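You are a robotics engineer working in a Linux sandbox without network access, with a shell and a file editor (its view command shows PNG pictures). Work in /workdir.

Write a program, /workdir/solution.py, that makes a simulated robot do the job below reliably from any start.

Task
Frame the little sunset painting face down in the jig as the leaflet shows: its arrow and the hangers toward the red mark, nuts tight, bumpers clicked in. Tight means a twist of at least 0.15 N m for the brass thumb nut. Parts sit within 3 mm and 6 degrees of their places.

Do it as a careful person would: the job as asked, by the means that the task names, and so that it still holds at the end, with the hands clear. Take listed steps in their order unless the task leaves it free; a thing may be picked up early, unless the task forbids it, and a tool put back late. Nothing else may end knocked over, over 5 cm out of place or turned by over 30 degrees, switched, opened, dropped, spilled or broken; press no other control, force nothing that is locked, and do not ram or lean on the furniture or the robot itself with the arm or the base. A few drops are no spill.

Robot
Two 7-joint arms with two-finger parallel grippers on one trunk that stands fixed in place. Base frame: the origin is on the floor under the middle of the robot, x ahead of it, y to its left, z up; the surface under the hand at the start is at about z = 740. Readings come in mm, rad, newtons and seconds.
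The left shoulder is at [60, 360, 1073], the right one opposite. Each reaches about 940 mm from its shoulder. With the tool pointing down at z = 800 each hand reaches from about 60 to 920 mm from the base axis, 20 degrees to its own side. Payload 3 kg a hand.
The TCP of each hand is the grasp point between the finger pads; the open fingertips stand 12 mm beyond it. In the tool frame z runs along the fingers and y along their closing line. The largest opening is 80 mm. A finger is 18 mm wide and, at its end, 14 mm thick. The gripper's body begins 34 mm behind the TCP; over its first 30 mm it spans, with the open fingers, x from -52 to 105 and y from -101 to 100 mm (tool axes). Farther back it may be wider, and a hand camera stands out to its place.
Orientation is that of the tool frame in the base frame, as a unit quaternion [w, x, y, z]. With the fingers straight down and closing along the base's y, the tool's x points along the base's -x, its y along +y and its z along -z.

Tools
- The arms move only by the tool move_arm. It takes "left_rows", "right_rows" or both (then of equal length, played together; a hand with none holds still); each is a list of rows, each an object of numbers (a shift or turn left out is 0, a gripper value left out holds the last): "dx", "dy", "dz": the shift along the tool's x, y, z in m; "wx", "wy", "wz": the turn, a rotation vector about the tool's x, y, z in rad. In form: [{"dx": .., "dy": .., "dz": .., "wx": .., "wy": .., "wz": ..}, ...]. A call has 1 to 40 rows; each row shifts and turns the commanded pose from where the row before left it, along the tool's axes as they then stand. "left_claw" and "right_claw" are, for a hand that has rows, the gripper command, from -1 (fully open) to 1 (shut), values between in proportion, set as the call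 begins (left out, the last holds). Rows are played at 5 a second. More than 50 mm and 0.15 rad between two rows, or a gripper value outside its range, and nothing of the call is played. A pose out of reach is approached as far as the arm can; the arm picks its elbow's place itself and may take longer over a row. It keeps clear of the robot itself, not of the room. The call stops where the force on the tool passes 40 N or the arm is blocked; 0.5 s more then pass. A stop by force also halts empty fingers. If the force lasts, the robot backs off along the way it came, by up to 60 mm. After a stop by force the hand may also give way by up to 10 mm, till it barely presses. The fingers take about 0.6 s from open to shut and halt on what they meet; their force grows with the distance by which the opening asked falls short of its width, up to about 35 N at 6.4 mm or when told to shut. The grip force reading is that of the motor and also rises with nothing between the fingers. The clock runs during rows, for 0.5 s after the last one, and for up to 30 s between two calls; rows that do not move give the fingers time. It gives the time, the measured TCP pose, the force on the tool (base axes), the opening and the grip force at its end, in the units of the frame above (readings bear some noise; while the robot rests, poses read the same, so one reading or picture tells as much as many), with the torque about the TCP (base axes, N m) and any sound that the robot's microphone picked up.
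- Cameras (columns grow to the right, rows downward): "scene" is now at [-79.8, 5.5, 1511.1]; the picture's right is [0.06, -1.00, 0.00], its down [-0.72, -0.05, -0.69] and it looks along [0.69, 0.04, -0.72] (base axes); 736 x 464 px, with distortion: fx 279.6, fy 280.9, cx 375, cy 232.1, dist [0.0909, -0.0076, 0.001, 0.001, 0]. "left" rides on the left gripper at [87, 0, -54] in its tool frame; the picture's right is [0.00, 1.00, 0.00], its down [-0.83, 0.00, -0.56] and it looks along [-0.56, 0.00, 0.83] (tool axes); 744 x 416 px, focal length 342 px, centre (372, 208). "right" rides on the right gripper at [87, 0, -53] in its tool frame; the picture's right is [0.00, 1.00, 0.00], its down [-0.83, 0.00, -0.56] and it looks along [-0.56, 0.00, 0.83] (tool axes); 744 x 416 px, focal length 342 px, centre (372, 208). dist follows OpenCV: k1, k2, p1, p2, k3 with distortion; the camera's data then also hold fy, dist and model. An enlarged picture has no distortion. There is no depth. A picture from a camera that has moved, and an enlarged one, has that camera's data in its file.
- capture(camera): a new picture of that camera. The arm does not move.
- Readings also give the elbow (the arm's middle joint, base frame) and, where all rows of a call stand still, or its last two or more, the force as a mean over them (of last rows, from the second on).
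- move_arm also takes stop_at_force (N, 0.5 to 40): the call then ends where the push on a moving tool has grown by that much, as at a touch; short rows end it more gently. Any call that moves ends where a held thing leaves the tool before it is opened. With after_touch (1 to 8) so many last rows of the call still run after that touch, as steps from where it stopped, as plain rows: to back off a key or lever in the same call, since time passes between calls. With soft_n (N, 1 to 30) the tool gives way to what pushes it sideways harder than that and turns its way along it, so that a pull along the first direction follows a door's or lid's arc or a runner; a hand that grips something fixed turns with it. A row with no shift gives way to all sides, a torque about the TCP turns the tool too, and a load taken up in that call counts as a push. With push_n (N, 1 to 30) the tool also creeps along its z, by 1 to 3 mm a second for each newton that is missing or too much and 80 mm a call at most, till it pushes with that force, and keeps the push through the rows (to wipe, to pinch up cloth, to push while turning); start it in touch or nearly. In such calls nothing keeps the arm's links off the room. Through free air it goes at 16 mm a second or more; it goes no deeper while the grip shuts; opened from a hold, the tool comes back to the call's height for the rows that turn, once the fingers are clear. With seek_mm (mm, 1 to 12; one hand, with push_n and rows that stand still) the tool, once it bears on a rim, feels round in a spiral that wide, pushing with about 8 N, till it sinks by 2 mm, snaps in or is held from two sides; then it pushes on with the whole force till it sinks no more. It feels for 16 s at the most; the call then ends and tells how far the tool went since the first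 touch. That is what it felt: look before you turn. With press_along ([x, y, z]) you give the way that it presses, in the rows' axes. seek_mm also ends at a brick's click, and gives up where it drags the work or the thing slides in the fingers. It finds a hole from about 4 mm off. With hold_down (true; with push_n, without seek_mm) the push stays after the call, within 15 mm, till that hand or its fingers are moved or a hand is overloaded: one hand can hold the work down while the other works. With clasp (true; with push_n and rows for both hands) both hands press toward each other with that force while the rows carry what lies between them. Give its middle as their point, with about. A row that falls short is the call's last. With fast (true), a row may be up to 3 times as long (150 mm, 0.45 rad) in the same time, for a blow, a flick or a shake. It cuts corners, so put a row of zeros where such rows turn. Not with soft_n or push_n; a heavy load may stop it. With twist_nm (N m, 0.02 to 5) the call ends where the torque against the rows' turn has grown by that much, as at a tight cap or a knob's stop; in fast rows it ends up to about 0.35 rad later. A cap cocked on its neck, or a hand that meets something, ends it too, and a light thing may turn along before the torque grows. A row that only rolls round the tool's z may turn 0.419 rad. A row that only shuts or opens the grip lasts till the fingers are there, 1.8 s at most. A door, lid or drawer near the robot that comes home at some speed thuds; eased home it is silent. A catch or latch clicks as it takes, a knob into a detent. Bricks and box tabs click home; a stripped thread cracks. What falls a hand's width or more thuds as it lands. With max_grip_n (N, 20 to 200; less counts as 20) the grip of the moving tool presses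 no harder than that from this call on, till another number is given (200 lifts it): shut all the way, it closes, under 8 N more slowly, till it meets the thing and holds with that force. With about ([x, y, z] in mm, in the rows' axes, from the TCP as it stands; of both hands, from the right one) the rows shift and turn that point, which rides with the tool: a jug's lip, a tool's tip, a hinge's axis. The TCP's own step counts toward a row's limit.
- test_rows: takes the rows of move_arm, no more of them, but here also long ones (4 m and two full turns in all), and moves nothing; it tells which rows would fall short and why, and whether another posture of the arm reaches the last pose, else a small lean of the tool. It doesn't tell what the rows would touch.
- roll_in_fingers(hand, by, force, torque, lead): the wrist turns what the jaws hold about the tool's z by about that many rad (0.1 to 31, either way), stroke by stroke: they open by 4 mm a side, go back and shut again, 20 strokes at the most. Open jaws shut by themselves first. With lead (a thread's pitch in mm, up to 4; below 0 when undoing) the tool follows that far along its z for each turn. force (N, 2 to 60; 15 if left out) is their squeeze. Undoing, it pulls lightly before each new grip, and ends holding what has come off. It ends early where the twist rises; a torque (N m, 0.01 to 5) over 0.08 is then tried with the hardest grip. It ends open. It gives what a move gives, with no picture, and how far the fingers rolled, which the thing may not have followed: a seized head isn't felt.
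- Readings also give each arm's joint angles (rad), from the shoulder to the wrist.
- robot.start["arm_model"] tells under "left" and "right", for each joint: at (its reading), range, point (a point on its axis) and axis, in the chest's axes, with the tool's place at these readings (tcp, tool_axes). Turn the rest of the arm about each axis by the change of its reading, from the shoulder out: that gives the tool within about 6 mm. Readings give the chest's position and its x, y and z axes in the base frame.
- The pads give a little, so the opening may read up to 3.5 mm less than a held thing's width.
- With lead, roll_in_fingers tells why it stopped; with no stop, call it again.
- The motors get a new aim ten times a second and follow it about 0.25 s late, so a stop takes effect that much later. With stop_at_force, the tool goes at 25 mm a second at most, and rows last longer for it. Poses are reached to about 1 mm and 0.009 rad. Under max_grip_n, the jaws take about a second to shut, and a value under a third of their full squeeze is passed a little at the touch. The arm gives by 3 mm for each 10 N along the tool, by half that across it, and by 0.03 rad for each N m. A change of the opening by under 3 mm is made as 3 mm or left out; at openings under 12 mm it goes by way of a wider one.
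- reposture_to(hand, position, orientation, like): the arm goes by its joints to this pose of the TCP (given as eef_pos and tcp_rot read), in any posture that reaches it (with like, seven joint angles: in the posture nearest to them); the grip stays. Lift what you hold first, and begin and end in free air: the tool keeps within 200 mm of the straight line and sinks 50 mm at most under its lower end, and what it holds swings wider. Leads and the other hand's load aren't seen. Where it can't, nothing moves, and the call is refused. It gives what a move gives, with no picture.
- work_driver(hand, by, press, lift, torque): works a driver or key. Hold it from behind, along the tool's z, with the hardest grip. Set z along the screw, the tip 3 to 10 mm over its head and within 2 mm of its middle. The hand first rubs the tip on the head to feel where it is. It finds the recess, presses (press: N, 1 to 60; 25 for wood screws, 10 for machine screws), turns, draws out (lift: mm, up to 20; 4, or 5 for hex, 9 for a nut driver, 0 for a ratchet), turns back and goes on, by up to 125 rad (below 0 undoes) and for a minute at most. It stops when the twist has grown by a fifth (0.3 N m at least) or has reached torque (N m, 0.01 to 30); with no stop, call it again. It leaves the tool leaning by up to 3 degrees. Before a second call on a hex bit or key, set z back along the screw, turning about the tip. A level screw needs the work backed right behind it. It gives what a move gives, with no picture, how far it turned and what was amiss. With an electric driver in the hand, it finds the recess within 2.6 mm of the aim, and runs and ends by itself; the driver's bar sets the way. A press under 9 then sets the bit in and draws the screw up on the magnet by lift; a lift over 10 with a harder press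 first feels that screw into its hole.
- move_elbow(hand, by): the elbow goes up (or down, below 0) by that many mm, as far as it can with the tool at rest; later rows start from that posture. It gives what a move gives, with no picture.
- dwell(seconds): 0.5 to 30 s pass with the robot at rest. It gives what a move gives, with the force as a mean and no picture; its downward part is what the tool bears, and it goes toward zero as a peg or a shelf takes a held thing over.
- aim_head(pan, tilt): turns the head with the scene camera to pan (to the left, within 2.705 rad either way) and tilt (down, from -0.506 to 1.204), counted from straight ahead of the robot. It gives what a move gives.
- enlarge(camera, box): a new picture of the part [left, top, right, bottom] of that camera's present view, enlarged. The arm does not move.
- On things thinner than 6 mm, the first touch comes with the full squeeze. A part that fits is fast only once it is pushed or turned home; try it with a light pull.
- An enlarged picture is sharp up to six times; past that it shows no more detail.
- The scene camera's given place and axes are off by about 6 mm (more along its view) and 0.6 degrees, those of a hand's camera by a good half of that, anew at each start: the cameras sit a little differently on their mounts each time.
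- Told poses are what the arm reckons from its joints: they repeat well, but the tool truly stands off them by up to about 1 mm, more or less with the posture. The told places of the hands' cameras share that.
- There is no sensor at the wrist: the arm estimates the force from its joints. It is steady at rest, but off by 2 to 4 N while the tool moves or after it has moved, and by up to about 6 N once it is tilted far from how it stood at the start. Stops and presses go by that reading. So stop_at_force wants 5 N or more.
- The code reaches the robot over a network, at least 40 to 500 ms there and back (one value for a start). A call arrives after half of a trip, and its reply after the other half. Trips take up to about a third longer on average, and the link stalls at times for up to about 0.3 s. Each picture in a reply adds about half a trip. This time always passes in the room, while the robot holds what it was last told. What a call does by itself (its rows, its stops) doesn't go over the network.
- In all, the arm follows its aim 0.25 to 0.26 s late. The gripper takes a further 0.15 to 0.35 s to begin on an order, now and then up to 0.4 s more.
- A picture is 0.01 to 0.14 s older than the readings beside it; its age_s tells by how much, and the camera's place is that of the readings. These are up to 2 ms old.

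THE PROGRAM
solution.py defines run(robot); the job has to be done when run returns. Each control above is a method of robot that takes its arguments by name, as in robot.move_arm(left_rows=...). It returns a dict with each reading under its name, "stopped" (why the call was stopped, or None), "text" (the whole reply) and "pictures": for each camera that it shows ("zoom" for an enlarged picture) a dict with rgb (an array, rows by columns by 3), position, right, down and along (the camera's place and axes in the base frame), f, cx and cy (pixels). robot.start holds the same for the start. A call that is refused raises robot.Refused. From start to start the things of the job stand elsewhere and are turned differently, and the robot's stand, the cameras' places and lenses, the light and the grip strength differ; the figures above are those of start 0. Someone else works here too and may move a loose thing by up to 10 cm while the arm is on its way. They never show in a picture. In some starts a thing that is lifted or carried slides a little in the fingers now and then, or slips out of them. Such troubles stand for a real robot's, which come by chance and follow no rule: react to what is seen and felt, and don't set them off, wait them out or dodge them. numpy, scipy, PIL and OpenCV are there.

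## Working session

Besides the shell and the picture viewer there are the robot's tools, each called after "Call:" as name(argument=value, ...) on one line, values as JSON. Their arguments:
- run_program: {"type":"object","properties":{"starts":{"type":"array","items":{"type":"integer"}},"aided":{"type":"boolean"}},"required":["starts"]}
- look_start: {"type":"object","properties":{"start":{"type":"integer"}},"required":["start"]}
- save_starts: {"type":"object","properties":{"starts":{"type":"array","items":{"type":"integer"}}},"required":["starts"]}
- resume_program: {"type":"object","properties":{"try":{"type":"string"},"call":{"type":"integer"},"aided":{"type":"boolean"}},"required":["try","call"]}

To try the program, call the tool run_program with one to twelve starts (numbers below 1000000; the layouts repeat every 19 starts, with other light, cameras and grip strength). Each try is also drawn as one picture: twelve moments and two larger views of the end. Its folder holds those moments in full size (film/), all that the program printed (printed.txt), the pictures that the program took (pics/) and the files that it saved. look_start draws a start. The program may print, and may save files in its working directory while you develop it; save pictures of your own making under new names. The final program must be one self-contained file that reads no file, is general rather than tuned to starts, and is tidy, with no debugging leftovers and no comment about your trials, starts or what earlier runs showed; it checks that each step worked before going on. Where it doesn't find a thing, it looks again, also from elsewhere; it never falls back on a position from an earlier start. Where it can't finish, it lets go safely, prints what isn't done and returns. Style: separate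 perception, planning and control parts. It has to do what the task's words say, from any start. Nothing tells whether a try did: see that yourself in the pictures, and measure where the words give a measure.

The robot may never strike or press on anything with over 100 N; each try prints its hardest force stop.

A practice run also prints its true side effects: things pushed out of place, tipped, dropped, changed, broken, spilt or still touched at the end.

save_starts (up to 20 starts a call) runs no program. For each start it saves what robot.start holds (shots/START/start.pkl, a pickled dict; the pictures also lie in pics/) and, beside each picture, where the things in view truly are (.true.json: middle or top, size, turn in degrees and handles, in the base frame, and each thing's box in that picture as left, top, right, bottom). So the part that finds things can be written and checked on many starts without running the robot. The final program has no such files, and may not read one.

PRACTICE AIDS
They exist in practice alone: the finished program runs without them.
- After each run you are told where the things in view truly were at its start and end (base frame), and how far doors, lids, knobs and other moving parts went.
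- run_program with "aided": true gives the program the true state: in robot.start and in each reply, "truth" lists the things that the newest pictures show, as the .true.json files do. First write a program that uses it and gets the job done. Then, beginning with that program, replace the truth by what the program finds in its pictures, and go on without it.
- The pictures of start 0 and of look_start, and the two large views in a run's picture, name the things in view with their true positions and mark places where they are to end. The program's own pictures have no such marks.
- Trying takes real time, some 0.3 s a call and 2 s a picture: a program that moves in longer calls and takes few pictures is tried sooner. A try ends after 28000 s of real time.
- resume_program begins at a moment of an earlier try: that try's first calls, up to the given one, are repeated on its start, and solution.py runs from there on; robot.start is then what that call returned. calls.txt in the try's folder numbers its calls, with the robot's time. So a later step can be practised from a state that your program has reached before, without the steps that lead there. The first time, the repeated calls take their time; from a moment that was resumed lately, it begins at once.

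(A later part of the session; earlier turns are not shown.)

```bash
cd /workdir; cat src/e_detect.py src/f_kinematics.py
```

```text
# =============================================================================
# Perception: finding things.
# =============================================================================

def blobs(mask, least):
    """The pixels of each patch of a mask that has at least so many."""
    count, labels, stats, _ = cv2.connectedComponentsWithStats(mask.astype(np.uint8))
    return [np.argwhere(labels == k)[:, ::-1] for k in range(1, count) if stats[k, cv2.CC_STAT_AREA] >= least]


def opened(mask, size):
    return cv2.morphologyEx(mask.astype(np.uint8), cv2.MORPH_OPEN, np.ones((size, size), np.uint8))


def footprint(view, pixels, height):
    """The smallest rectangle round pixels on a level plane: its pose, x along its short side, and its sides."""
    (x, y), sides, angle = cv2.minAreaRect(view.onto(pixels, height)[:, :2].astype(np.float32))
    return shift(x, y, height) @ turn(Z, angle + 90 * (sides[0] > sides[1])), sorted(sides)


def find_jig(view, height):
    """The jig, found by its green felt."""
    red, green, blue = view.balanced.transpose(2, 0, 1)
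    matches = []
    for pixels in blobs(opened((green > 1.02 * red) & (green > 1.05 * blue) & (green < 0.75), 5), 3000):
        pose, sides = footprint(view, pixels, height)
        if 130 < sides[0] < 230 and 170 < sides[1] < 290:
            for guess in (pose, pose @ turn(Z, 180)):
                match = fit(Body(JIG, guess), [view], (14, 10, 8, 6, 4, 3, 2, 1.5), lying(guess, 10))
                mark = view.tints(carry(match.body.pose, [(106, 0, 0)]))[0]
                if match.support > 0.3 and mark[0] > 2 * mark[1]:
                    matches.append(match)
    return max(matches, key=lambda match: match.support).body if matches else None


def calibrate(jig, views):
    """Fits the jig and the mounts of the cameras to views from many sides."""
    views = [view for view in views if len(Trace(view, jig).chosen) > 250]
    mounts = list({view.mount: None for view in views})
    for reach, depths in ((14, (-12, -8, -4, 0, 4, 8, 12)), (6, (-3, 0, 3))):
        slacks = []
        for view in views:
            sight = unit(jig.middle - view.eye)
            best = hunt(view, [Body(JIG, shift(*depth * sight) @ jig.pose) for depth in depths], reach)[0][1]
            slacks.append(best.middle - jig.middle)
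        match = fit(jig, views, (3, 2, 2, 1.5, 1, 1), lying(jig.pose, 10), mounts=mounts, slacks=slacks)
        jig = match.body
    return match


def calibrate_fingers(view):
    """Finds where the fingers truly are in a view of them."""
    bare = copy.copy(view)
    bare.opening = None
    fingers = Body(finger_shape(round(view.opening)), view.tool)
    match = fit(fingers, [bare], (2, 1.5, 1, 0.7, 0.5, 0.4), Prior(view.tool, (2, 2, 2), (0.02,) * 3), play=0.01)
    if match.support > 0.5:
        view.mount.tool = inverse(view.told) @ placed(view.tool, match.body.pose[:3, 3])


def locate(view, views, guesses, reach, screens=(), tries=2):
    """The best fit of a large thing that lies within reach of one of the guesses."""
    found = hunt(view, guesses, reach, screens, density=min(1.0, 30 / reach))[:tries]
    coarse = (reach / 12,) if reach > 40 else ()
    views = [other for other in views if len(Trace(other, found[0][1], screens).chosen) > 30] or [view]
    matches = [fit(body, views, coarse + (4, 3, 2, 1.5, 1), lying(body.pose, 1), screens) for _, body in found]
    return max(matches, key=lambda match: match.evidence * match.support)


def clear_of(view, bodies):
    """The mask of the pixels that none of the bodies, nor a finger, covers."""
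    mask = np.ones(view.rgb.shape[:2], np.uint8)
    for body in (*view.screens, *bodies):
        for solid in body.shape.solids:
            corners = carry(body.pose, solid.corners)
            if np.all((corners - view.eye) @ view.pose[:3, 2] > 5):
                cv2.fillConvexPoly(mask, cv2.convexHull(np.round(view.project(corners)).astype(np.int32)), 0)
    return mask > 0


def patches(views, test, height, short, long, covered=()):
    """The footprints of the patches whose colour passes a test and whose sides lie in the given ranges."""
    for view in views:
        mask = test(*view.balanced.transpose(2, 0, 1)) & clear_of(view, covered)
        for pixels in blobs(opened(mask, 5), 800):
            pose, sides = footprint(view, pixels, height)
            if short[0] < sides[0] < short[1] and long[0] < sides[1] < long[1]:
                yield view, pose, sides


def find_bars(views, table, screens):
    """The fits of the dark bars that stand on the table, the best first."""
    def dark(red, green, blue):
        return (red + green + blue < 1.6) & (green < 1.03 * red) & (blue > 0.6 * red)

    bars = []
    for view, widest in [(view, widest) for widest in (70, 130) for view in views]:
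        hiding = [*screens, *(bar.body for bar in bars)]
        for _, pose, sides in patches([view], dark, table + 10, (18, widest), (90, 330), hiding):
            guesses = [set_down(shape, pose @ turn(Z, 90 + flip + yaw), (*pose[:2, 3], table))
                       for shape in (HANGER_BAR, SHORT_BAR) for flip in (0, 180) for yaw in np.arange(-9, 10, 1.5)]
            match = locate(view, views, guesses, max(sides[0] / 2, abs(230 - sides[1]) / 2) + 8, hiding, tries=4)
            if match.support > 0.42 and not any(match.body.overlaps(body) for body in hiding):
                match.body = named_bar(match.body, views)
                bars.append(match)
    return sorted(bars, key=lambda match: -match.support)


def named_bar(bar, views):
    """Tells the long bars apart by the brass of the hangers."""
    if bar.shape is SHORT_BAR:
        return bar
    points = carry(bar.pose, np.vstack([ring(circle(5, x, STUD_INSET, 8), BAR_HEIGHT + 2) for x in (-60, 60)]))
    tints = np.vstack([view.tints(points[view.shows(points)]) for view in views])
    return Body(HANGER_BAR if np.mean(tints[:, 2] < 0.6 * tints[:, 1]) > 0.4 else DRILLED_BAR, bar.pose)


def find_painting(views, table):
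    """The painting face up on its rack. Its sky is pink and its sea blue."""
    def vivid(red, green, blue):
        colours = np.stack([red, green, blue])
        paint = (blue > 1.15 * green) | (blue > 1.4 * red) | (red > 2 * green)
        paint &= colours.max(0) > 1.25 * colours.min(0)
        return cv2.morphologyEx(paint.astype(np.uint8), cv2.MORPH_CLOSE, np.ones((9, 9), np.uint8)) > 0

    foot = table + RACK.high[2]
    for view, pose, _ in patches(views, vivid, foot + PAINTING_THICKNESS, (95, 165), (150, 220)):
        guesses = [set_down(PAINTING, pose @ turn(Z, yaw) @ turn(X, 180), (*pose[:2, 3], foot)) for yaw in range(-8, 9)]
        match = locate(view, views, guesses, 25)
        if match.support > 0.4:
            points = carry(match.body.pose, [(x, y, 0) for x in (-40, -30, 30, 40) for y in range(-75, 76, 15)])
            tints = view.tints(points)
            warmth = tints[:, 0] / tints.sum(1)
            sea, sky = (np.median(half) for half in np.split(warmth, 2))
            return Body(PAINTING, match.body.pose @ turn(Z, 180 * (sea > sky)))
    return None


def find_board(views, table, screens):
    """The wooden board on which some of the parts lie."""
    def wooden(red, green, blue):
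        return (red > 1.15 * green) & (green > 1.25 * blue)

    for view, pose, _ in patches(views, wooden, table + 8, (120, 200), (200, 300), screens):
        guesses = [set_down(BOARD, pose @ turn(Z, flip + yaw), (*pose[:2, 3], table))
                   for flip in (0, 180) for yaw in range(-8, 9)]
        match = locate(view, views, guesses, 30, screens)
        if match.support > 0.4:
            return match.body
    return None


def find_leaflet(view, jig):
    """The leaflet, which leans back behind the jig."""
    guesses = [Body(LEAFLET, jig.pose @ shift(260, 0, -JIG_THICKNESS) @ turn(Z, yaw) @ turn(Y, -60))
               for yaw in range(-24, 25, 3)]
    for reach in (170, 30):
        guess = hunt(view, guesses, reach, density=0.45 if reach > 100 else 1.0)[0][1]
        guesses = [Body(LEAFLET, placed(turn(Z, yaw) @ guess.pose, guess.pose[:3, 3])) for yaw in range(-5, 6)]
    match = locate(view, [view], guesses, 15)
    return match.body, match.support


def ground_under(point, bodies, table):
    """The height of the highest surface at a place."""
    column = np.c_[np.tile(point[:2], (120, 1)), table + 0.5 * np.arange(120)]
    height = table
    for body in bodies:
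        if np.linalg.norm(body.middle[:2] - point[:2]) < body.shape.radius:
            local = carry(inverse(body.pose), column)
            inside = np.any([solid.gap(local) < 0 for solid in body.shape.solids], axis=0)
            height = max(height, column[inside, 2].max(initial=table - 0.25) + 0.25)
    return height


def odd_spots(view, known, table):
    """The places where a view shows edges of several directions that no known body accounts for."""
    scale = view.scale(view.onto(view.size / 2, table))
    dx, dy = (cv2.Sobel(view.image, cv2.CV_32F, *order, scale=0.25) for order in ((1, 0), (0, 1)))
    xx, xy, yy = (np.sum(a * b, axis=2) for a, b in ((dx, dx), (dx, dy), (dy, dy)))
    firm = np.clip((np.sqrt(xx + yy) / (view.image.mean(2) + 25) - 0.04) / 0.08, 0, 1)
    free = clear_of(view, [body for body in known if body.shape not in (JIG, BOARD)]).astype(np.uint8)
    for body in known:
        trace = Trace(view, body)
        half = trace.along * (0.6 * body.shape.spacing * trace.scale)[:, None]
        cv2.polylines(free, np.round(np.stack([trace.pixels - half, trace.pixels + half], 1)).astype(np.int32), False, 0)
    weight = firm * cv2.erode(free, np.ones((2 * round(0.8 * scale + 1) + 1,) * 2, np.uint8)) / (xx + yy + 1e-6)
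    xx, xy, yy = (cv2.GaussianBlur(weight * term, (0, 0), 6 * scale) for term in (xx, xy, yy))
    oddness = scale * ((xx + yy) / 2 - np.hypot((xx - yy) / 2, xy))
    peaks = np.argwhere((oddness == ndimage.maximum_filter(oddness, round(12 * scale))) & (oddness > 0.11))
    return [(oddness[y, x], view.onto((x, y), table + 10)) for y, x in peaks]


def colour_class(tints):
    """Which kinds of part could have each of these colours."""
    red, green, blue = tints.T
    yellow = (blue < 0.62 * green) & (green > 0.68 * red) & (green < 1.08 * red)
    glare = (tints.min(1) > 0.7) & (blue < 1.02 * green)
    return {PEG: yellow, NUT: yellow | glare & (green > 1.0),
            CLIP: (tints.min(1) > 0.78 * tints.max(1)) & (green > 0.5),
            BUMPER: (blue > 0.45 * green) & (blue < 0.9 * green) & (green > 0.58 * red) & (green < 0.92 * red)}


def colour_support(body, views, screens=()):
    """The share of a body's inner points that show in its own colour."""
    inner = body.inner
    tints = np.vstack([view.tints(inner[view.shows(inner, screens=screens)]) for view in views])
    return np.mean(colour_class(tints)[body.shape]) if len(tints) else 0.0


def recognise(views, spot, shapes, screens, reach, tries=3):
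    """Fits of small parts that lie near a spot on the ground, the best first. views[0] is searched."""
    matches = []
    for shape in shapes:
        found = []
        for tip, headings in LIES[shape]:
            guesses = [set_down(shape, turn(Z, yaw) @ tip, spot) for yaw in headings]
            ranked = hunt(views[0], guesses, reach, screens, density=1.6)
            found += ranked[:1] + [pair for pair in ranked if angle_apart(pair[1].pose, ranked[0][1].pose) > 90][:1]
        found = [pair for pair in found if pair[0] > 0.2 and colour_support(pair[1], views[:1], screens) > 0.35]
        for _, body in sorted(found, key=lambda pair: -pair[0])[:tries]:
            match = fit(body, views, (3, 2.5, 2, 1.5, 1, 1), Prior(body.pose, (5, 5, 2), (8, 8, 15)), screens)
            match.support *= min(1.0, colour_support(match.body, views, screens) / 0.6)
            matches.append(match)
    return sorted(matches, key=lambda match: -match.merit)


def views_of(point, views, screens, most=4):
    """The views that show a place best, one for each camera position."""
    around = point + ring(circle(16, sides=8), 6)
    ranked = []
    for view in views:
        share = np.mean(view.shows(around, screens=screens))
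        if share > 0.3:
            ranked.append((share ** 2 * view.scale(point) * unit(view.eye - point)[2], view))
    chosen = []
    for _, view in sorted(ranked, key=lambda pair: -pair[0]):
        if all(np.linalg.norm(view.eye - other.eye) > 20 for other in chosen):
            chosen.append(view)
    return chosen[:most]


def find_small(views, known, table, wanted=lambda spot: True):
    """The fits of the small parts that the views show beside the known bodies, the best first."""
    spots = sorted((pair for view in views for pair in odd_spots(view, known, table)), key=lambda pair: -pair[0])
    matches, tried = [], []
    for _, spot in spots:
        if not wanted(spot) or any(np.linalg.norm(spot - other) < 9 for other in tried):
            continue
        tried.append(spot)
        if any(match.body.gap(spot[None]) < 4 for match in matches if match.support > 0.6):
            continue
        spot = np.r_[spot[:2], ground_under(spot, [b for b in known if b.shape in (JIG, BOARD)], table)]
        screens = [body for body in known if body.shape not in (JIG, BOARD, LEAFLET)]
        chosen = views_of(spot, views, screens)
        if chosen:
            around = spot + np.vstack([ring(circle(radius, sides=12), 8) for radius in (3, 6, 9)])
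            classes = colour_class(chosen[0].tints(around))
            shapes = [shape for shape in LIES if classes[shape].mean() > 0.07]
            found = recognise(chosen, spot, shapes, screens, 17)[:1]
            matches += [match for match in found if match.support > 0.4 and match.balance > 0.45
                        and not any(match.body.overlaps(body) for body in known)]
    kept = []
    for match in sorted(matches, key=lambda match: -match.merit):
        if not any(match.body.overlaps(other.body) for other in kept):
            kept.append(match)
    return kept


# =============================================================================
# Planning: the postures of an arm.
# =============================================================================

class Chain:
    """The kinematics of one arm, worked out for many postures at once."""

    REST = np.array([0.0, 0.1, 0.0, 2.1, 0.0, 0.9, -0.8])
    STIFFNESS = np.array([0.4, 0.2, 1.0, 0.1, 1.0, 0.2, 0.02])
    STRETCHED = 0.55  # the elbow's angle beyond which the arm is too straight to steer

    def __init__(self, model, chest):
        self.at = np.array(model["at"])
        self.limits = np.array(model["range"])
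        self.limits[3, 0] = self.STRETCHED
        self.points = carry(chest, model["point"])
        self.axes = unit(np.array(model["axis"]) @ chest[:3, :3].T)
        self.tool = chest @ from_axes(*model["tool_axes"], model["tcp"])
        self.crossers = np.cross(np.eye(3), self.axes[:, None])

    def forward(self, joints):
        """The tool's poses, and a point and the direction of each joint's axis."""
        angles = (np.atleast_2d(joints) - self.at)[:, :, None, None]
        turns = np.eye(3) + np.sin(angles) * self.crossers + (1 - np.cos(angles)) * (self.crossers @ self.crossers)
        pose = np.tile(np.eye(4), (len(angles), 1, 1))
        link = pose.copy()
        points, axes = [], []
        for k in range(7):
            points.append(pose[:, :3, :3] @ self.points[k] + pose[:, :3, 3])
            axes.append(pose[:, :3, :3] @ self.axes[k])
            link[:, :3, :3] = turns[:, k]
            link[:, :3, 3] = self.points[k] - turns[:, k] @ self.points[k]
            pose = pose @ link
        return pose @ self.tool, np.stack(points, 1), np.stack(axes, 1)

    def room(self, joints):
        """How far each joint is from its nearer stop, in rad."""
        return np.minimum(joints - self.limits[:, 0], self.limits[:, 1] - joints)

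    def strain(self, joints):
        """How awkward postures are."""
        cramped = np.maximum(0.55 - self.room(joints), 0)
        return np.sum(self.STIFFNESS * (joints - self.REST) ** 2 + 12 * cramped ** 2, axis=-1)

    def follow(self, poses, joints, rounds=30, relax=0.25):
        """Postures that reach poses, found from the given ones, and whether they do."""
        joints = np.array(np.broadcast_to(joints, (len(poses), 7)))
        for k in range(rounds + 1):
            now, points, axes = self.forward(joints)
            twist = Rotation.from_matrix(poses[:, :3, :3] @ now[:, :3, :3].transpose(0, 2, 1)).as_rotvec()
            error = np.c_[(poses[:, :3, 3] - now[:, :3, 3]) / 300, twist]
            if k == rounds:
                return joints, np.abs(error).max(1) < 0.004
            slopes = np.concatenate([np.cross(axes, now[:, None, :3, 3] - points) / 300, axes], axis=2)
            cramped = np.maximum(0.55 - self.room(joints), 0) * np.sign(joints - self.limits.mean(1))
            ease = -relax * np.clip(self.STIFFNESS * (joints - self.REST) + 12 * cramped, -0.5, 0.5)
            ease *= k < rounds - 6
            wanted = error - np.einsum("nij,ni->nj", slopes, ease)
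            square = slopes.transpose(0, 2, 1) @ slopes + 1e-3 * np.eye(6)
            step = ease + (slopes @ np.linalg.solve(square, wanted[..., None]))[..., 0]
            step /= np.maximum(1, np.abs(step).max(1, keepdims=True) / 0.5)
            joints = np.clip(joints + step, self.limits[:, 0] + 0.06, self.limits[:, 1] - 0.06)

    def solve(self, poses):
        """The easiest posture for each pose and its strain, which is infinite out of reach."""
        poses, back = np.unique(np.round(np.reshape(poses, (-1, 4, 4)), 4) + 0.0, axis=0, return_inverse=True)
        seeds = np.tile(self.REST, (2, len(poses), 1))
        seeds[:, :, 6] = [[-2.3], [0.7]]
        joints, reached = self.follow(np.tile(poses, (2, 1, 1)), seeds.reshape(-1, 7))
        strain = np.where(reached, self.strain(joints), np.inf).reshape(2, -1)
        best = (strain.argmin(0)[back.ravel()], back.ravel())
        return joints.reshape(2, -1, 7)[best], strain[best]
```

```bash
cd /workdir; cat src/g_plan.py src/h_arm.py src/i_moves.py
```

```text
# =============================================================================
# Planning: what is where, how to take hold of it, and where to put it down.
# =============================================================================

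class World:
    """What is known of the table and the things on it."""

    def __init__(self, jig):
        self.jig = jig
        self.fixtures = [jig]  # things that are to stay where they are
        self.loose = []        # parts that are not built in
        self.built = {}        # parts that are, by their place
        self.top = []          # points known to lie over the table

    @property
    def table(self):
        return self.jig.pose[2, 3] - JIG_THICKNESS

    def bodies(self, *but):
        every = self.fixtures + list(self.built.values()) + [part for part in self.loose if part.certain]
        return [body for body in every if body not in but]

    def screens(self, *but):
        """The bodies that may hide a part."""
        return [body for body in self.bodies(*but) if body.shape not in (JIG, BOARD, LEAFLET)]

    def missing(self, shape):
        return KIT[shape] - sum(body.shape is shape for body in self.bodies())

    def ground(self, point, *but):
        return ground_under(point, [body for body in self.bodies(*but) if body.shape not in LIES], self.table)

    def clearance(self, body, *but, beyond=12.0):
        gaps = [body.clearance(other, beyond) for other in self.bodies(*but)]
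        return min(body.corners[:, 2].min() - self.table, beyond, *gaps)

    def admits(self, tool, opening, *but, heights=(0, 10, 25, 50)):
        """Whether the hand can come down to a pose without touching anything."""
        return all(self.clearance(Body(shape, raised(tool, height)), *but, beyond=gap + 1) > gap
                   for height in heights for shape, gap in ((finger_shape(round(opening)), 0.6), (PALM, 3.0)))

    def bar_place(self, side):
        """Sides count counter-clockwise from the red mark."""
        return self.jig.pose @ turn(Z, 90 * side) @ shift(FRAME_HALF[side % 2] + MITRE_EASE) @ turn(Z, 90)

    def peg_place(self, corner):
        """Each corner follows the side of the same number."""
        return pocket_between(self.built["bar", corner], self.built["bar", (corner + 1) % 4])[0]

    def painting_place(self):
        bars = [self.built["bar", side].pose for side in range(4)]
        pose = self.jig.pose @ turn(Z, np.mean([heading(self.jig.pose[:3, :3].T @ (bar @ turn(Z, -90 * side - 90))[:3, 0])
                                                for side, bar in enumerate(bars)]))
        middles = carry(inverse(pose), [bar[:3, 3] for bar in bars])
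        return pose @ shift(middles[::2, 0].mean(), middles[1::2, 1].mean(), LIP_HEIGHT)

    def stud_place(self, side, height=0.0):
        return self.built["bar", side].pose @ shift(0, STUD_INSET, BAR_HEIGHT + height) @ turn(Z, 90)

    def hole_place(self, end):
        return self.built["bar", 2].pose @ shift((1 - 2 * end) * HOLE_OFFSET, STUD_INSET, BAR_HEIGHT + 0.5)


def pocket_between(first, second):
    """A peg's pose in the pocket of two bars, and how far the pocket's halves are apart along and across it."""
    inset = POCKET_INSET / math.sqrt(2)
    a, b = (carry(bar.pose, (sign * (bar.shape.high[0] - inset), inset, BAR_HEIGHT - PEG.high[2]))
            for bar, sign in ((first, 1), (second, -1)))
    pose = shift(*(a + b) / 2) @ turn(Z, heading(first.pose[:3, 0] + second.pose[:3, 0]))
    return pose, ((b - a) @ pose[:3, :3])[:2]


MITRE_EASE = 0.6  # how far each bar is set outward, so that the mitres have some room


@dataclass(eq=False)
class Part(Body):
    """A loose part with the views that showed it, and how well they did."""
    support: float = 1.0
    views: list = field(default_factory=list)

    @property
    def certain(self):
        return self.support > 0.55


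@dataclass(eq=False)
class Grip:
    """The tool's pose in a part's frame, and the width of the part between the pads."""
    tool: np.ndarray
    width: float
    cost: float = 0.0


def grips_from_above(tip, yaws, width, tilts=(0,), cost=0.0):
    """Grips with the middle of the fingertips at a point of the part."""
    return [Grip(shift(*tip) @ shift(z=6 * abs(math.sin(math.radians(tilt)))) @ turn(Z, yaw) @ turn(Y, tilt)
                 @ DOWN @ shift(z=-FINGER_TIP), width, cost + abs(tilt) / 15) for yaw in yaws for tilt in tilts]


LEANS = (0, -12, 12, -24, 24)
BAR_GRIPS = [grip for x in (0, -30, 30)
             for grip in grips_from_above((x, BAR_WIDTH / 2, 7), (0, 180), BAR_WIDTH, LEANS, abs(x) / 20)]
# The grips with which a part can be built in.
GRIPS = {
    **{bar: BAR_GRIPS for bar in BARS},
    PEG: grips_from_above((0, 0, -0.5), (0, 180), 10.5, LEANS) + grips_from_above((0, 0, -0.5), (90, 270), 22, LEANS, 3),
    CLIP: grips_from_above((6, 0, 0), (0, 180), 14, LEANS) + grips_from_above((15, 0, 0.5), (0, 180), 14, LEANS, 0.5),
    NUT: grips_from_above((0, 0, 3.5), range(0, 360, 15), 21.8),
    PAINTING: grips_from_above((0, 0, 6.5), (0, 180), CROSSBAR, LEANS),
    BUMPER: grips_from_above((0, 0, 0.5), range(0, 360, 15), 14),
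}
ROUND, REVERSIBLE = (NUT, BUMPER), (PEG, BUMPER)


@dataclass(eq=False)
class Plan:
    """Which arm takes a part and how. Without a place, the part is only put down elsewhere."""
    arm: object
    grip: Grip
    opening: float
    place: object = None
    goal: np.ndarray = None


def opening_for(world, part, grip):
    """How far the fingers can be open on their way down to a grip, or None if they cannot get there."""
    for spare in (12, 7):
        if world.admits(part.pose @ grip.tool, grip.width + spare, part):
            return grip.width + spare
    return None


def plan_direct(world, arms, part, goals, liked=None):
    """A grip with which one arm can both take a part and build it in at one of the goals."""
    spins = range(0, 360, 30) if part.shape in ROUND else (0, 180) if part.shape is PEG else (0,)
    ends = [(place, goal @ turn(Z, spin)) for place, goal in goals.items() for spin in spins]
    grips = GRIPS[part.shape]
    picks = np.array([part.pose @ grip.tool for grip in grips])
    costs = []
    for arm in arms:
        pick = arm.chain.solve(picks)[1] + [grip.cost for grip in grips] + habit(arm, picks, liked)
        seat = arm.chain.solve([goal @ grip.tool for grip in grips for _, goal in ends])[1]
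        costs.append(pick[:, None] + 2 * seat.reshape(len(grips), -1))
    costs, openings = np.array(costs), {}
    for a, g, e in zip(*np.unravel_index(np.argsort(costs, axis=None), costs.shape)):
        if costs[a, g, e] > 12:
            break
        if g not in openings:
            openings[g] = opening_for(world, part, grips[g])
        if openings[g] and world.admits(raised(ends[e][1] @ grips[g].tool, 8), grips[g].width + 8, part):
            return Plan(arms[a], grips[g], openings[g], *ends[e])
    return None


def habit(arm, tools, liked):
    """A cost that keeps a new plan near the one that an arm is already following."""
    if liked is None:
        return np.zeros(len(tools))
    return np.array([1.0 if arm is not liked else min(1.0, angle_apart(tool, arm.pose) / 20) for tool in tools])


def sight(target, span, yaw, lean):
    """The tool's pose from which its camera looks at a target, leaning from the vertical."""
    camera = turn(Z, yaw) @ turn(Y, angle_between(CAMERA[:3, 2], Z) - lean) @ DOWN @ CAMERA
    return placed(camera, target) @ shift(z=-span) @ inverse(CAMERA)


def plan_sight(world, arms, target, span, ways):
    """The arm and pose that look at a target most easily. ways are triples of yaw, lean and cost."""
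    tools = [sight(target, span, yaw, lean) for yaw, lean, _ in ways]
    options = []
    for arm in arms:
        joints, strain = arm.chain.solve(tools)
        costs = strain + [cost for *_, cost in ways] + 0.1 * np.abs(joints - arm.joints).max(1)
        options += [(cost, arm, tool) for cost, tool in zip(costs, tools) if np.isfinite(cost)]
    for _, arm, tool in sorted(options, key=lambda option: option[0]):
        if world is None or world.clearance(Body(PALM, tool), beyond=30) >= 30:
            return arm, tool
    return None, None


# =============================================================================
# Control: the robot and its arms.
# =============================================================================

class Link:
    """The robot with its newest readings."""

    def __init__(self, robot):
        self.robot = robot
        self.readings = dict(robot.start)

    def call(self, control, **arguments):
        reply = getattr(self.robot, control)(**arguments)
        self.readings.update(reply)
        return reply


class Arm:
    """One arm with its gripper and camera."""

    ROW_MM, ROW_DEGREES = 45.0, 8.0
    STICKING = np.array([1, 1, 1, 1, 4, 4, 5]) * 1e-3  # about how far each joint lags by friction, in rad
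    settled = False

    def __init__(self, link, side):
        self.link, self.side = link, side
        start = link.readings
        self.chain = Chain(start["arm_model"][side], from_axes(*start["chest axes"], start["chest position"]))
        self.mount = Mount()
        self.lens = start["pictures"][side]
        self.bias = np.zeros(3)  # from the told place of the tool to where its camera finds it
        self.aim = self.pose     # the pose last commanded
        self.load = None         # the thing held, with its pose in the tool's frame
        self.parked = False

    def reading(self, name):
        return np.array(self.link.readings[f"{self.side}_{name}"])

    @property
    def pose(self):
        pose = shift(*self.reading("eef_pos") + self.bias)
        pose[:3, :3] = Rotation.from_quat(np.roll(self.reading("tcp_rot"), -1)).as_matrix()
        return pose

    @property
    def joints(self):
        return self.reading("joint angles")

    @property
    def opening(self):
        return float(self.reading("grip_width"))

    @property
    def force(self):
        return self.reading("wrist_force")

    def rows_through(self, poses, step):
        rows, last = [], self.aim
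        for pose in poses:
            whole = step_of(inverse(last) @ pose)
            count = max(1, math.ceil(max(np.linalg.norm(whole[:3]) / step,
                                         math.degrees(np.linalg.norm(whole[3:])) / self.ROW_DEGREES) - 1e-6))
            stops = [last @ nudge(whole * k / count) for k in range(count + 1)]
            rows += [step_of(inverse(a) @ b) for a, b in zip(stops, stops[1:])]
            last = pose
        names, scales = ("dx", "dy", "dz", "wx", "wy", "wz"), (1e-3,) * 3 + (1,) * 3
        return [dict(zip(names, (row * scales).tolist())) for row in rows]

    def move(self, *poses, step=ROW_MM, opening=None, rest=0, **options):
        """Goes straight through poses and stands still for some rows. Returns why it was stopped, or None."""
        rows = self.rows_through(poses, step) + [{"dz": 0.0}] * rest
        if opening is not None:
            options[f"{self.side}_claw"] = float(np.clip(1 - opening / 40, -1, 1))
        stopped = None
        while rows and not stopped:
            stopped = self.link.call("move_arm", **{f"{self.side}_rows": rows[:40]}, **options)["stopped"]
            rows = rows[40:]
        self.aim = poses[-1] if poses else self.aim
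        yielded = stopped or "push_n" in options or "soft_n" in options
        if yielded or distance(self.aim, self.pose) > 3 or angle_apart(self.aim, self.pose) > 2:
            self.aim = self.pose
        return stopped

    def swing_to(self, joints, pose=None, splits=2):
        """Goes to a posture, in several legs if the robot refuses to in one. Returns whether it got there."""
        pose = self.chain.forward(joints)[0][0] if pose is None else pose
        quaternion = np.roll(Rotation.from_matrix(pose[:3, :3]).as_quat(), 1)
        try:
            reply = self.link.call("reposture_to", hand=self.side, position=(pose[:3, 3] - self.bias).tolist(),
                                   orientation=quaternion.tolist(), like=joints.tolist())
        except self.link.robot.Refused:
            return (splits > 0 and self.swing_to((self.joints + joints) / 2, None, splits - 1)
                    and self.swing_to(joints, pose, splits - 1))
        self.aim, self.settled = self.pose, False
        return not reply["stopped"] and distance(self.aim, pose) < 10

    def settle(self, pose, within=0.25, rounds=4):
        """Goes to a pose as exactly as it can. A dying wiggle frees the joints from their friction."""
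        _, points, axes = self.chain.forward(self.joints)
        slopes = np.c_[np.cross(axes[0], self.pose[:3, 3] - points[0]) / 300, axes[0]].T
        swings = np.array(list(itertools.product((-1, 1), repeat=7))) * self.STICKING
        own = swings @ (np.linalg.pinv(slopes) @ slopes)
        twist = slopes @ own[np.argmax(np.min(np.abs(own) / self.STICKING, axis=1))]
        twist = (twist.reshape(2, 3) * [[300], [1]] @ pose[:3, :3]).ravel()
        aim = pose @ inverse(self.pose) @ self.aim if self.settled else pose
        for _ in range(rounds):
            self.move(aim, *(aim @ nudge(twist * 2.5 * (-0.8) ** k) for k in range(10)), aim, rest=1)
            error = step_of(inverse(self.pose) @ pose)
            if np.linalg.norm((pose[:3, :3] @ error[:3])[:2]) < within and np.linalg.norm(error[3:]) < within / 50:
                break
            aim = self.aim @ nudge(error * (1, 1, 1, 0.6, 0.6, 0.6))
        self.settled = True

    def lower(self, depth, **options):
        """Goes straight down from where the tool was last told to be."""
        return self.move(raised(self.aim, -depth), **options)

    def look(self, points=None, margin=0.0):
        """A picture from the hand's camera: all of it, or enlarged to show points with a margin in mm."""
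        if points is None:
            picture = self.link.call("capture", camera=self.side)["pictures"][self.side]
        else:
            picture = self.link.call("enlarge", camera=self.side, box=self.box(points, margin))["pictures"]["zoom"]
        view = View(picture, self.mount, self.opening)
        change = view.tool[:3, 3] - self.pose[:3, 3]
        self.bias, self.aim = self.bias + change, shift(*change) @ self.aim
        return view

    def box(self, points, margin):
        size = np.array(self.lens["rgb"].shape[1::-1], float)
        local = carry(inverse(self.pose @ inverse(self.mount.tool) @ self.mount.correction), points)
        scale = self.lens["f"] / np.maximum(local[:, 2:], 20)
        pixels = local[:, :2] * scale + (self.lens["cx"], self.lens["cy"])
        low, high = np.clip([(pixels - margin * scale).min(0), (pixels + margin * scale).max(0)], 0, size)
        half = size * np.clip(np.max((high - low) / size), 1 / 6, 1) / 2
        middle = np.clip((low + high) / 2, half, size - half)
        return np.clip([middle - half, middle + half], 0, size).ravel().tolist()


class Setback(Exception):
    """Something did not go as planned, and has to be tried again."""


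class Crew:
    """Both arms, and how they get about over the table."""

    CRUISE = 135.0  # the tool's height over the table between two places

    def __init__(self, robot):
        self.link = Link(robot)
        self.arms = self.left, self.right = [Arm(self.link, side) for side in ("left", "right")]
        self.world = None

    def other(self, arm):
        return self.right if arm is self.left else self.left

    def cruising(self, pose):
        """The pose over this one at the height for travel."""
        return pose if self.world is None else raised(pose, max(0.0, self.world.table + self.CRUISE - pose[2, 3]))

    def rise(self, arm):
        if distance(self.cruising(arm.pose), arm.pose) > 10:
            arm.move(self.cruising(arm.pose))

    def park(self, arm):
        if not arm.parked:
            self.swing(arm, shift(*arm.chain.points[0] * (1, 1.45, 1) + (270, 0, -20)) @ DOWN)
            arm.parked = True

    def travel(self, arm, pose, alone=True):
        """Takes the tool to the travel height over a pose, in the posture that suits that pose."""
        if alone:
            self.park(self.other(arm))
        arm.parked = False
        self.swing(arm, pose)

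    def swing(self, arm, pose):
        target = self.cruising(pose)
        joints, strain = arm.chain.solve([pose, target])
        followed, reached = arm.chain.follow(target[None], joints[0], rounds=12)
        joints = followed[0] if reached[0] and np.isfinite(strain[0]) else joints[1]
        if distance(arm.pose, target) < 1 and angle_apart(arm.pose, target) < 1:
            return
        self.rise(arm)
        if self.free_swing(arm, joints) and arm.swing_to(joints, target):
            return
        for wrist in (arm.joints[6], joints[6]):
            arm.swing_to(np.r_[(arm.joints[0] + joints[0]) / 2, -0.15, 0, 2.2, 0, 0.8, wrist])
        if not arm.swing_to(joints, target):
            raise Setback(f"the {arm.side} arm does not get where it should")

    def free_swing(self, arm, joints):
        """Whether the hand and its load stay clear of everything while the joints run to these angles."""
        if self.world is None:
            return True
        riders = [Body(PALM, np.eye(4)), Body(finger_shape(round(arm.opening)), np.eye(4))]
        riders += [arm.load] if arm.load else []
        tools = arm.chain.forward(np.linspace(arm.joints, joints, 16))[0]
        gaps = [min(self.world.clearance(Body(rider.shape, tool @ rider.pose), beyond=25) for rider in riders)
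                for tool in tools]
        return min(gaps) >= min(gaps[0], gaps[-1], 25) - 3

    def view_of(self, arms, target, span, ways):
        """Takes one of the arms to look at a target. Returns the arm, or None if neither can."""
        arm, tool = plan_sight(self.world, arms, target, span, ways)
        if arm:
            self.travel(arm, tool)
            arm.move(tool, rest=2)
        return arm


def from_above(yaw):
    return [(yaw, lean, (lean / 15) ** 2) for lean in range(-30, 31, 10)]


def slanting(yaw, lean):
    return [(yaw + turned, lean + more, abs(turned) / 20 + more / 10) for turned in (-20, 0, 20) for more in (0, 10, 20)]


def survey(crew):
    """Finds the jig, calibrates both cameras on it, and finds the other things."""
    jig = None
    for arm, x, y, span, yaw in ((crew.left, 600, 100, 470, 0), (crew.right, 550, -100, 470, 0),
                                 (crew.left, 650, 250, 420, 180), (crew.right, 650, -250, 420, 180)):
        if crew.view_of([arm], (x, y, 750), span, [(yaw, lean, abs(lean - 15) / 10) for lean in range(-25, 36, 10)]):
            first = arm.look()
            jig = find_jig(first, 752)
        if jig:
            break
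    if jig is None:
        raise Setback("the jig is nowhere to be seen")
    world = crew.world = World(jig)
    tops, slants, fingers = [], [first], []
    for arm, rows, sides in ((crew.left, (60, 400), ((-90, 35), (-25, 45))),
                             (crew.right, (-180, -420), ((90, 40), (25, 45)))):
        if arm is crew.left:
            crew.view_of([arm], carry(jig.pose, (310, 0, 50)), 420, slanting(0, 45))
            leaflet_view = arm.look()
        for x, y, yaw in ((-80, rows[0], 0), (-80, rows[1], 0), (100, rows[1], 180), (100, rows[0], 180)):
            if crew.view_of([arm], carry(jig.pose, (x, y, -7)), 330, from_above(yaw)):
                tops.append(arm.look())
        fingers.append(arm.look(carry(arm.pose, box_corners((-9, 9), (-56, 56), (-8, 11)))))
        for yaw, lean in sides:
            if crew.view_of([arm], jig.pose[:3, 3], 290, slanting(yaw, lean)):
                slants.append(arm.look())
    jig.pose = calibrate(jig, tops + slants).body.pose
    for view in fingers:
        calibrate_fingers(view)
    table = world.table
    painting = find_painting(tops + slants, table)
    rack = set_down(RACK, turn(Z, heading(painting.pose[:3, 0])), (*painting.pose[:2, 3], table))
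    board = find_board(tops + slants, table, [jig, painting])
    world.fixtures += [body for body in (rack, board, find_leaflet(leaflet_view, jig)[0]) if body]
    world.loose.append(Part(PAINTING, painting.pose))
    take_stock(world, tops + slants, lambda spot: np.all(np.abs(carry(inverse(jig.pose), spot)[:2] - (10, -70)) < (240, 470)))
```

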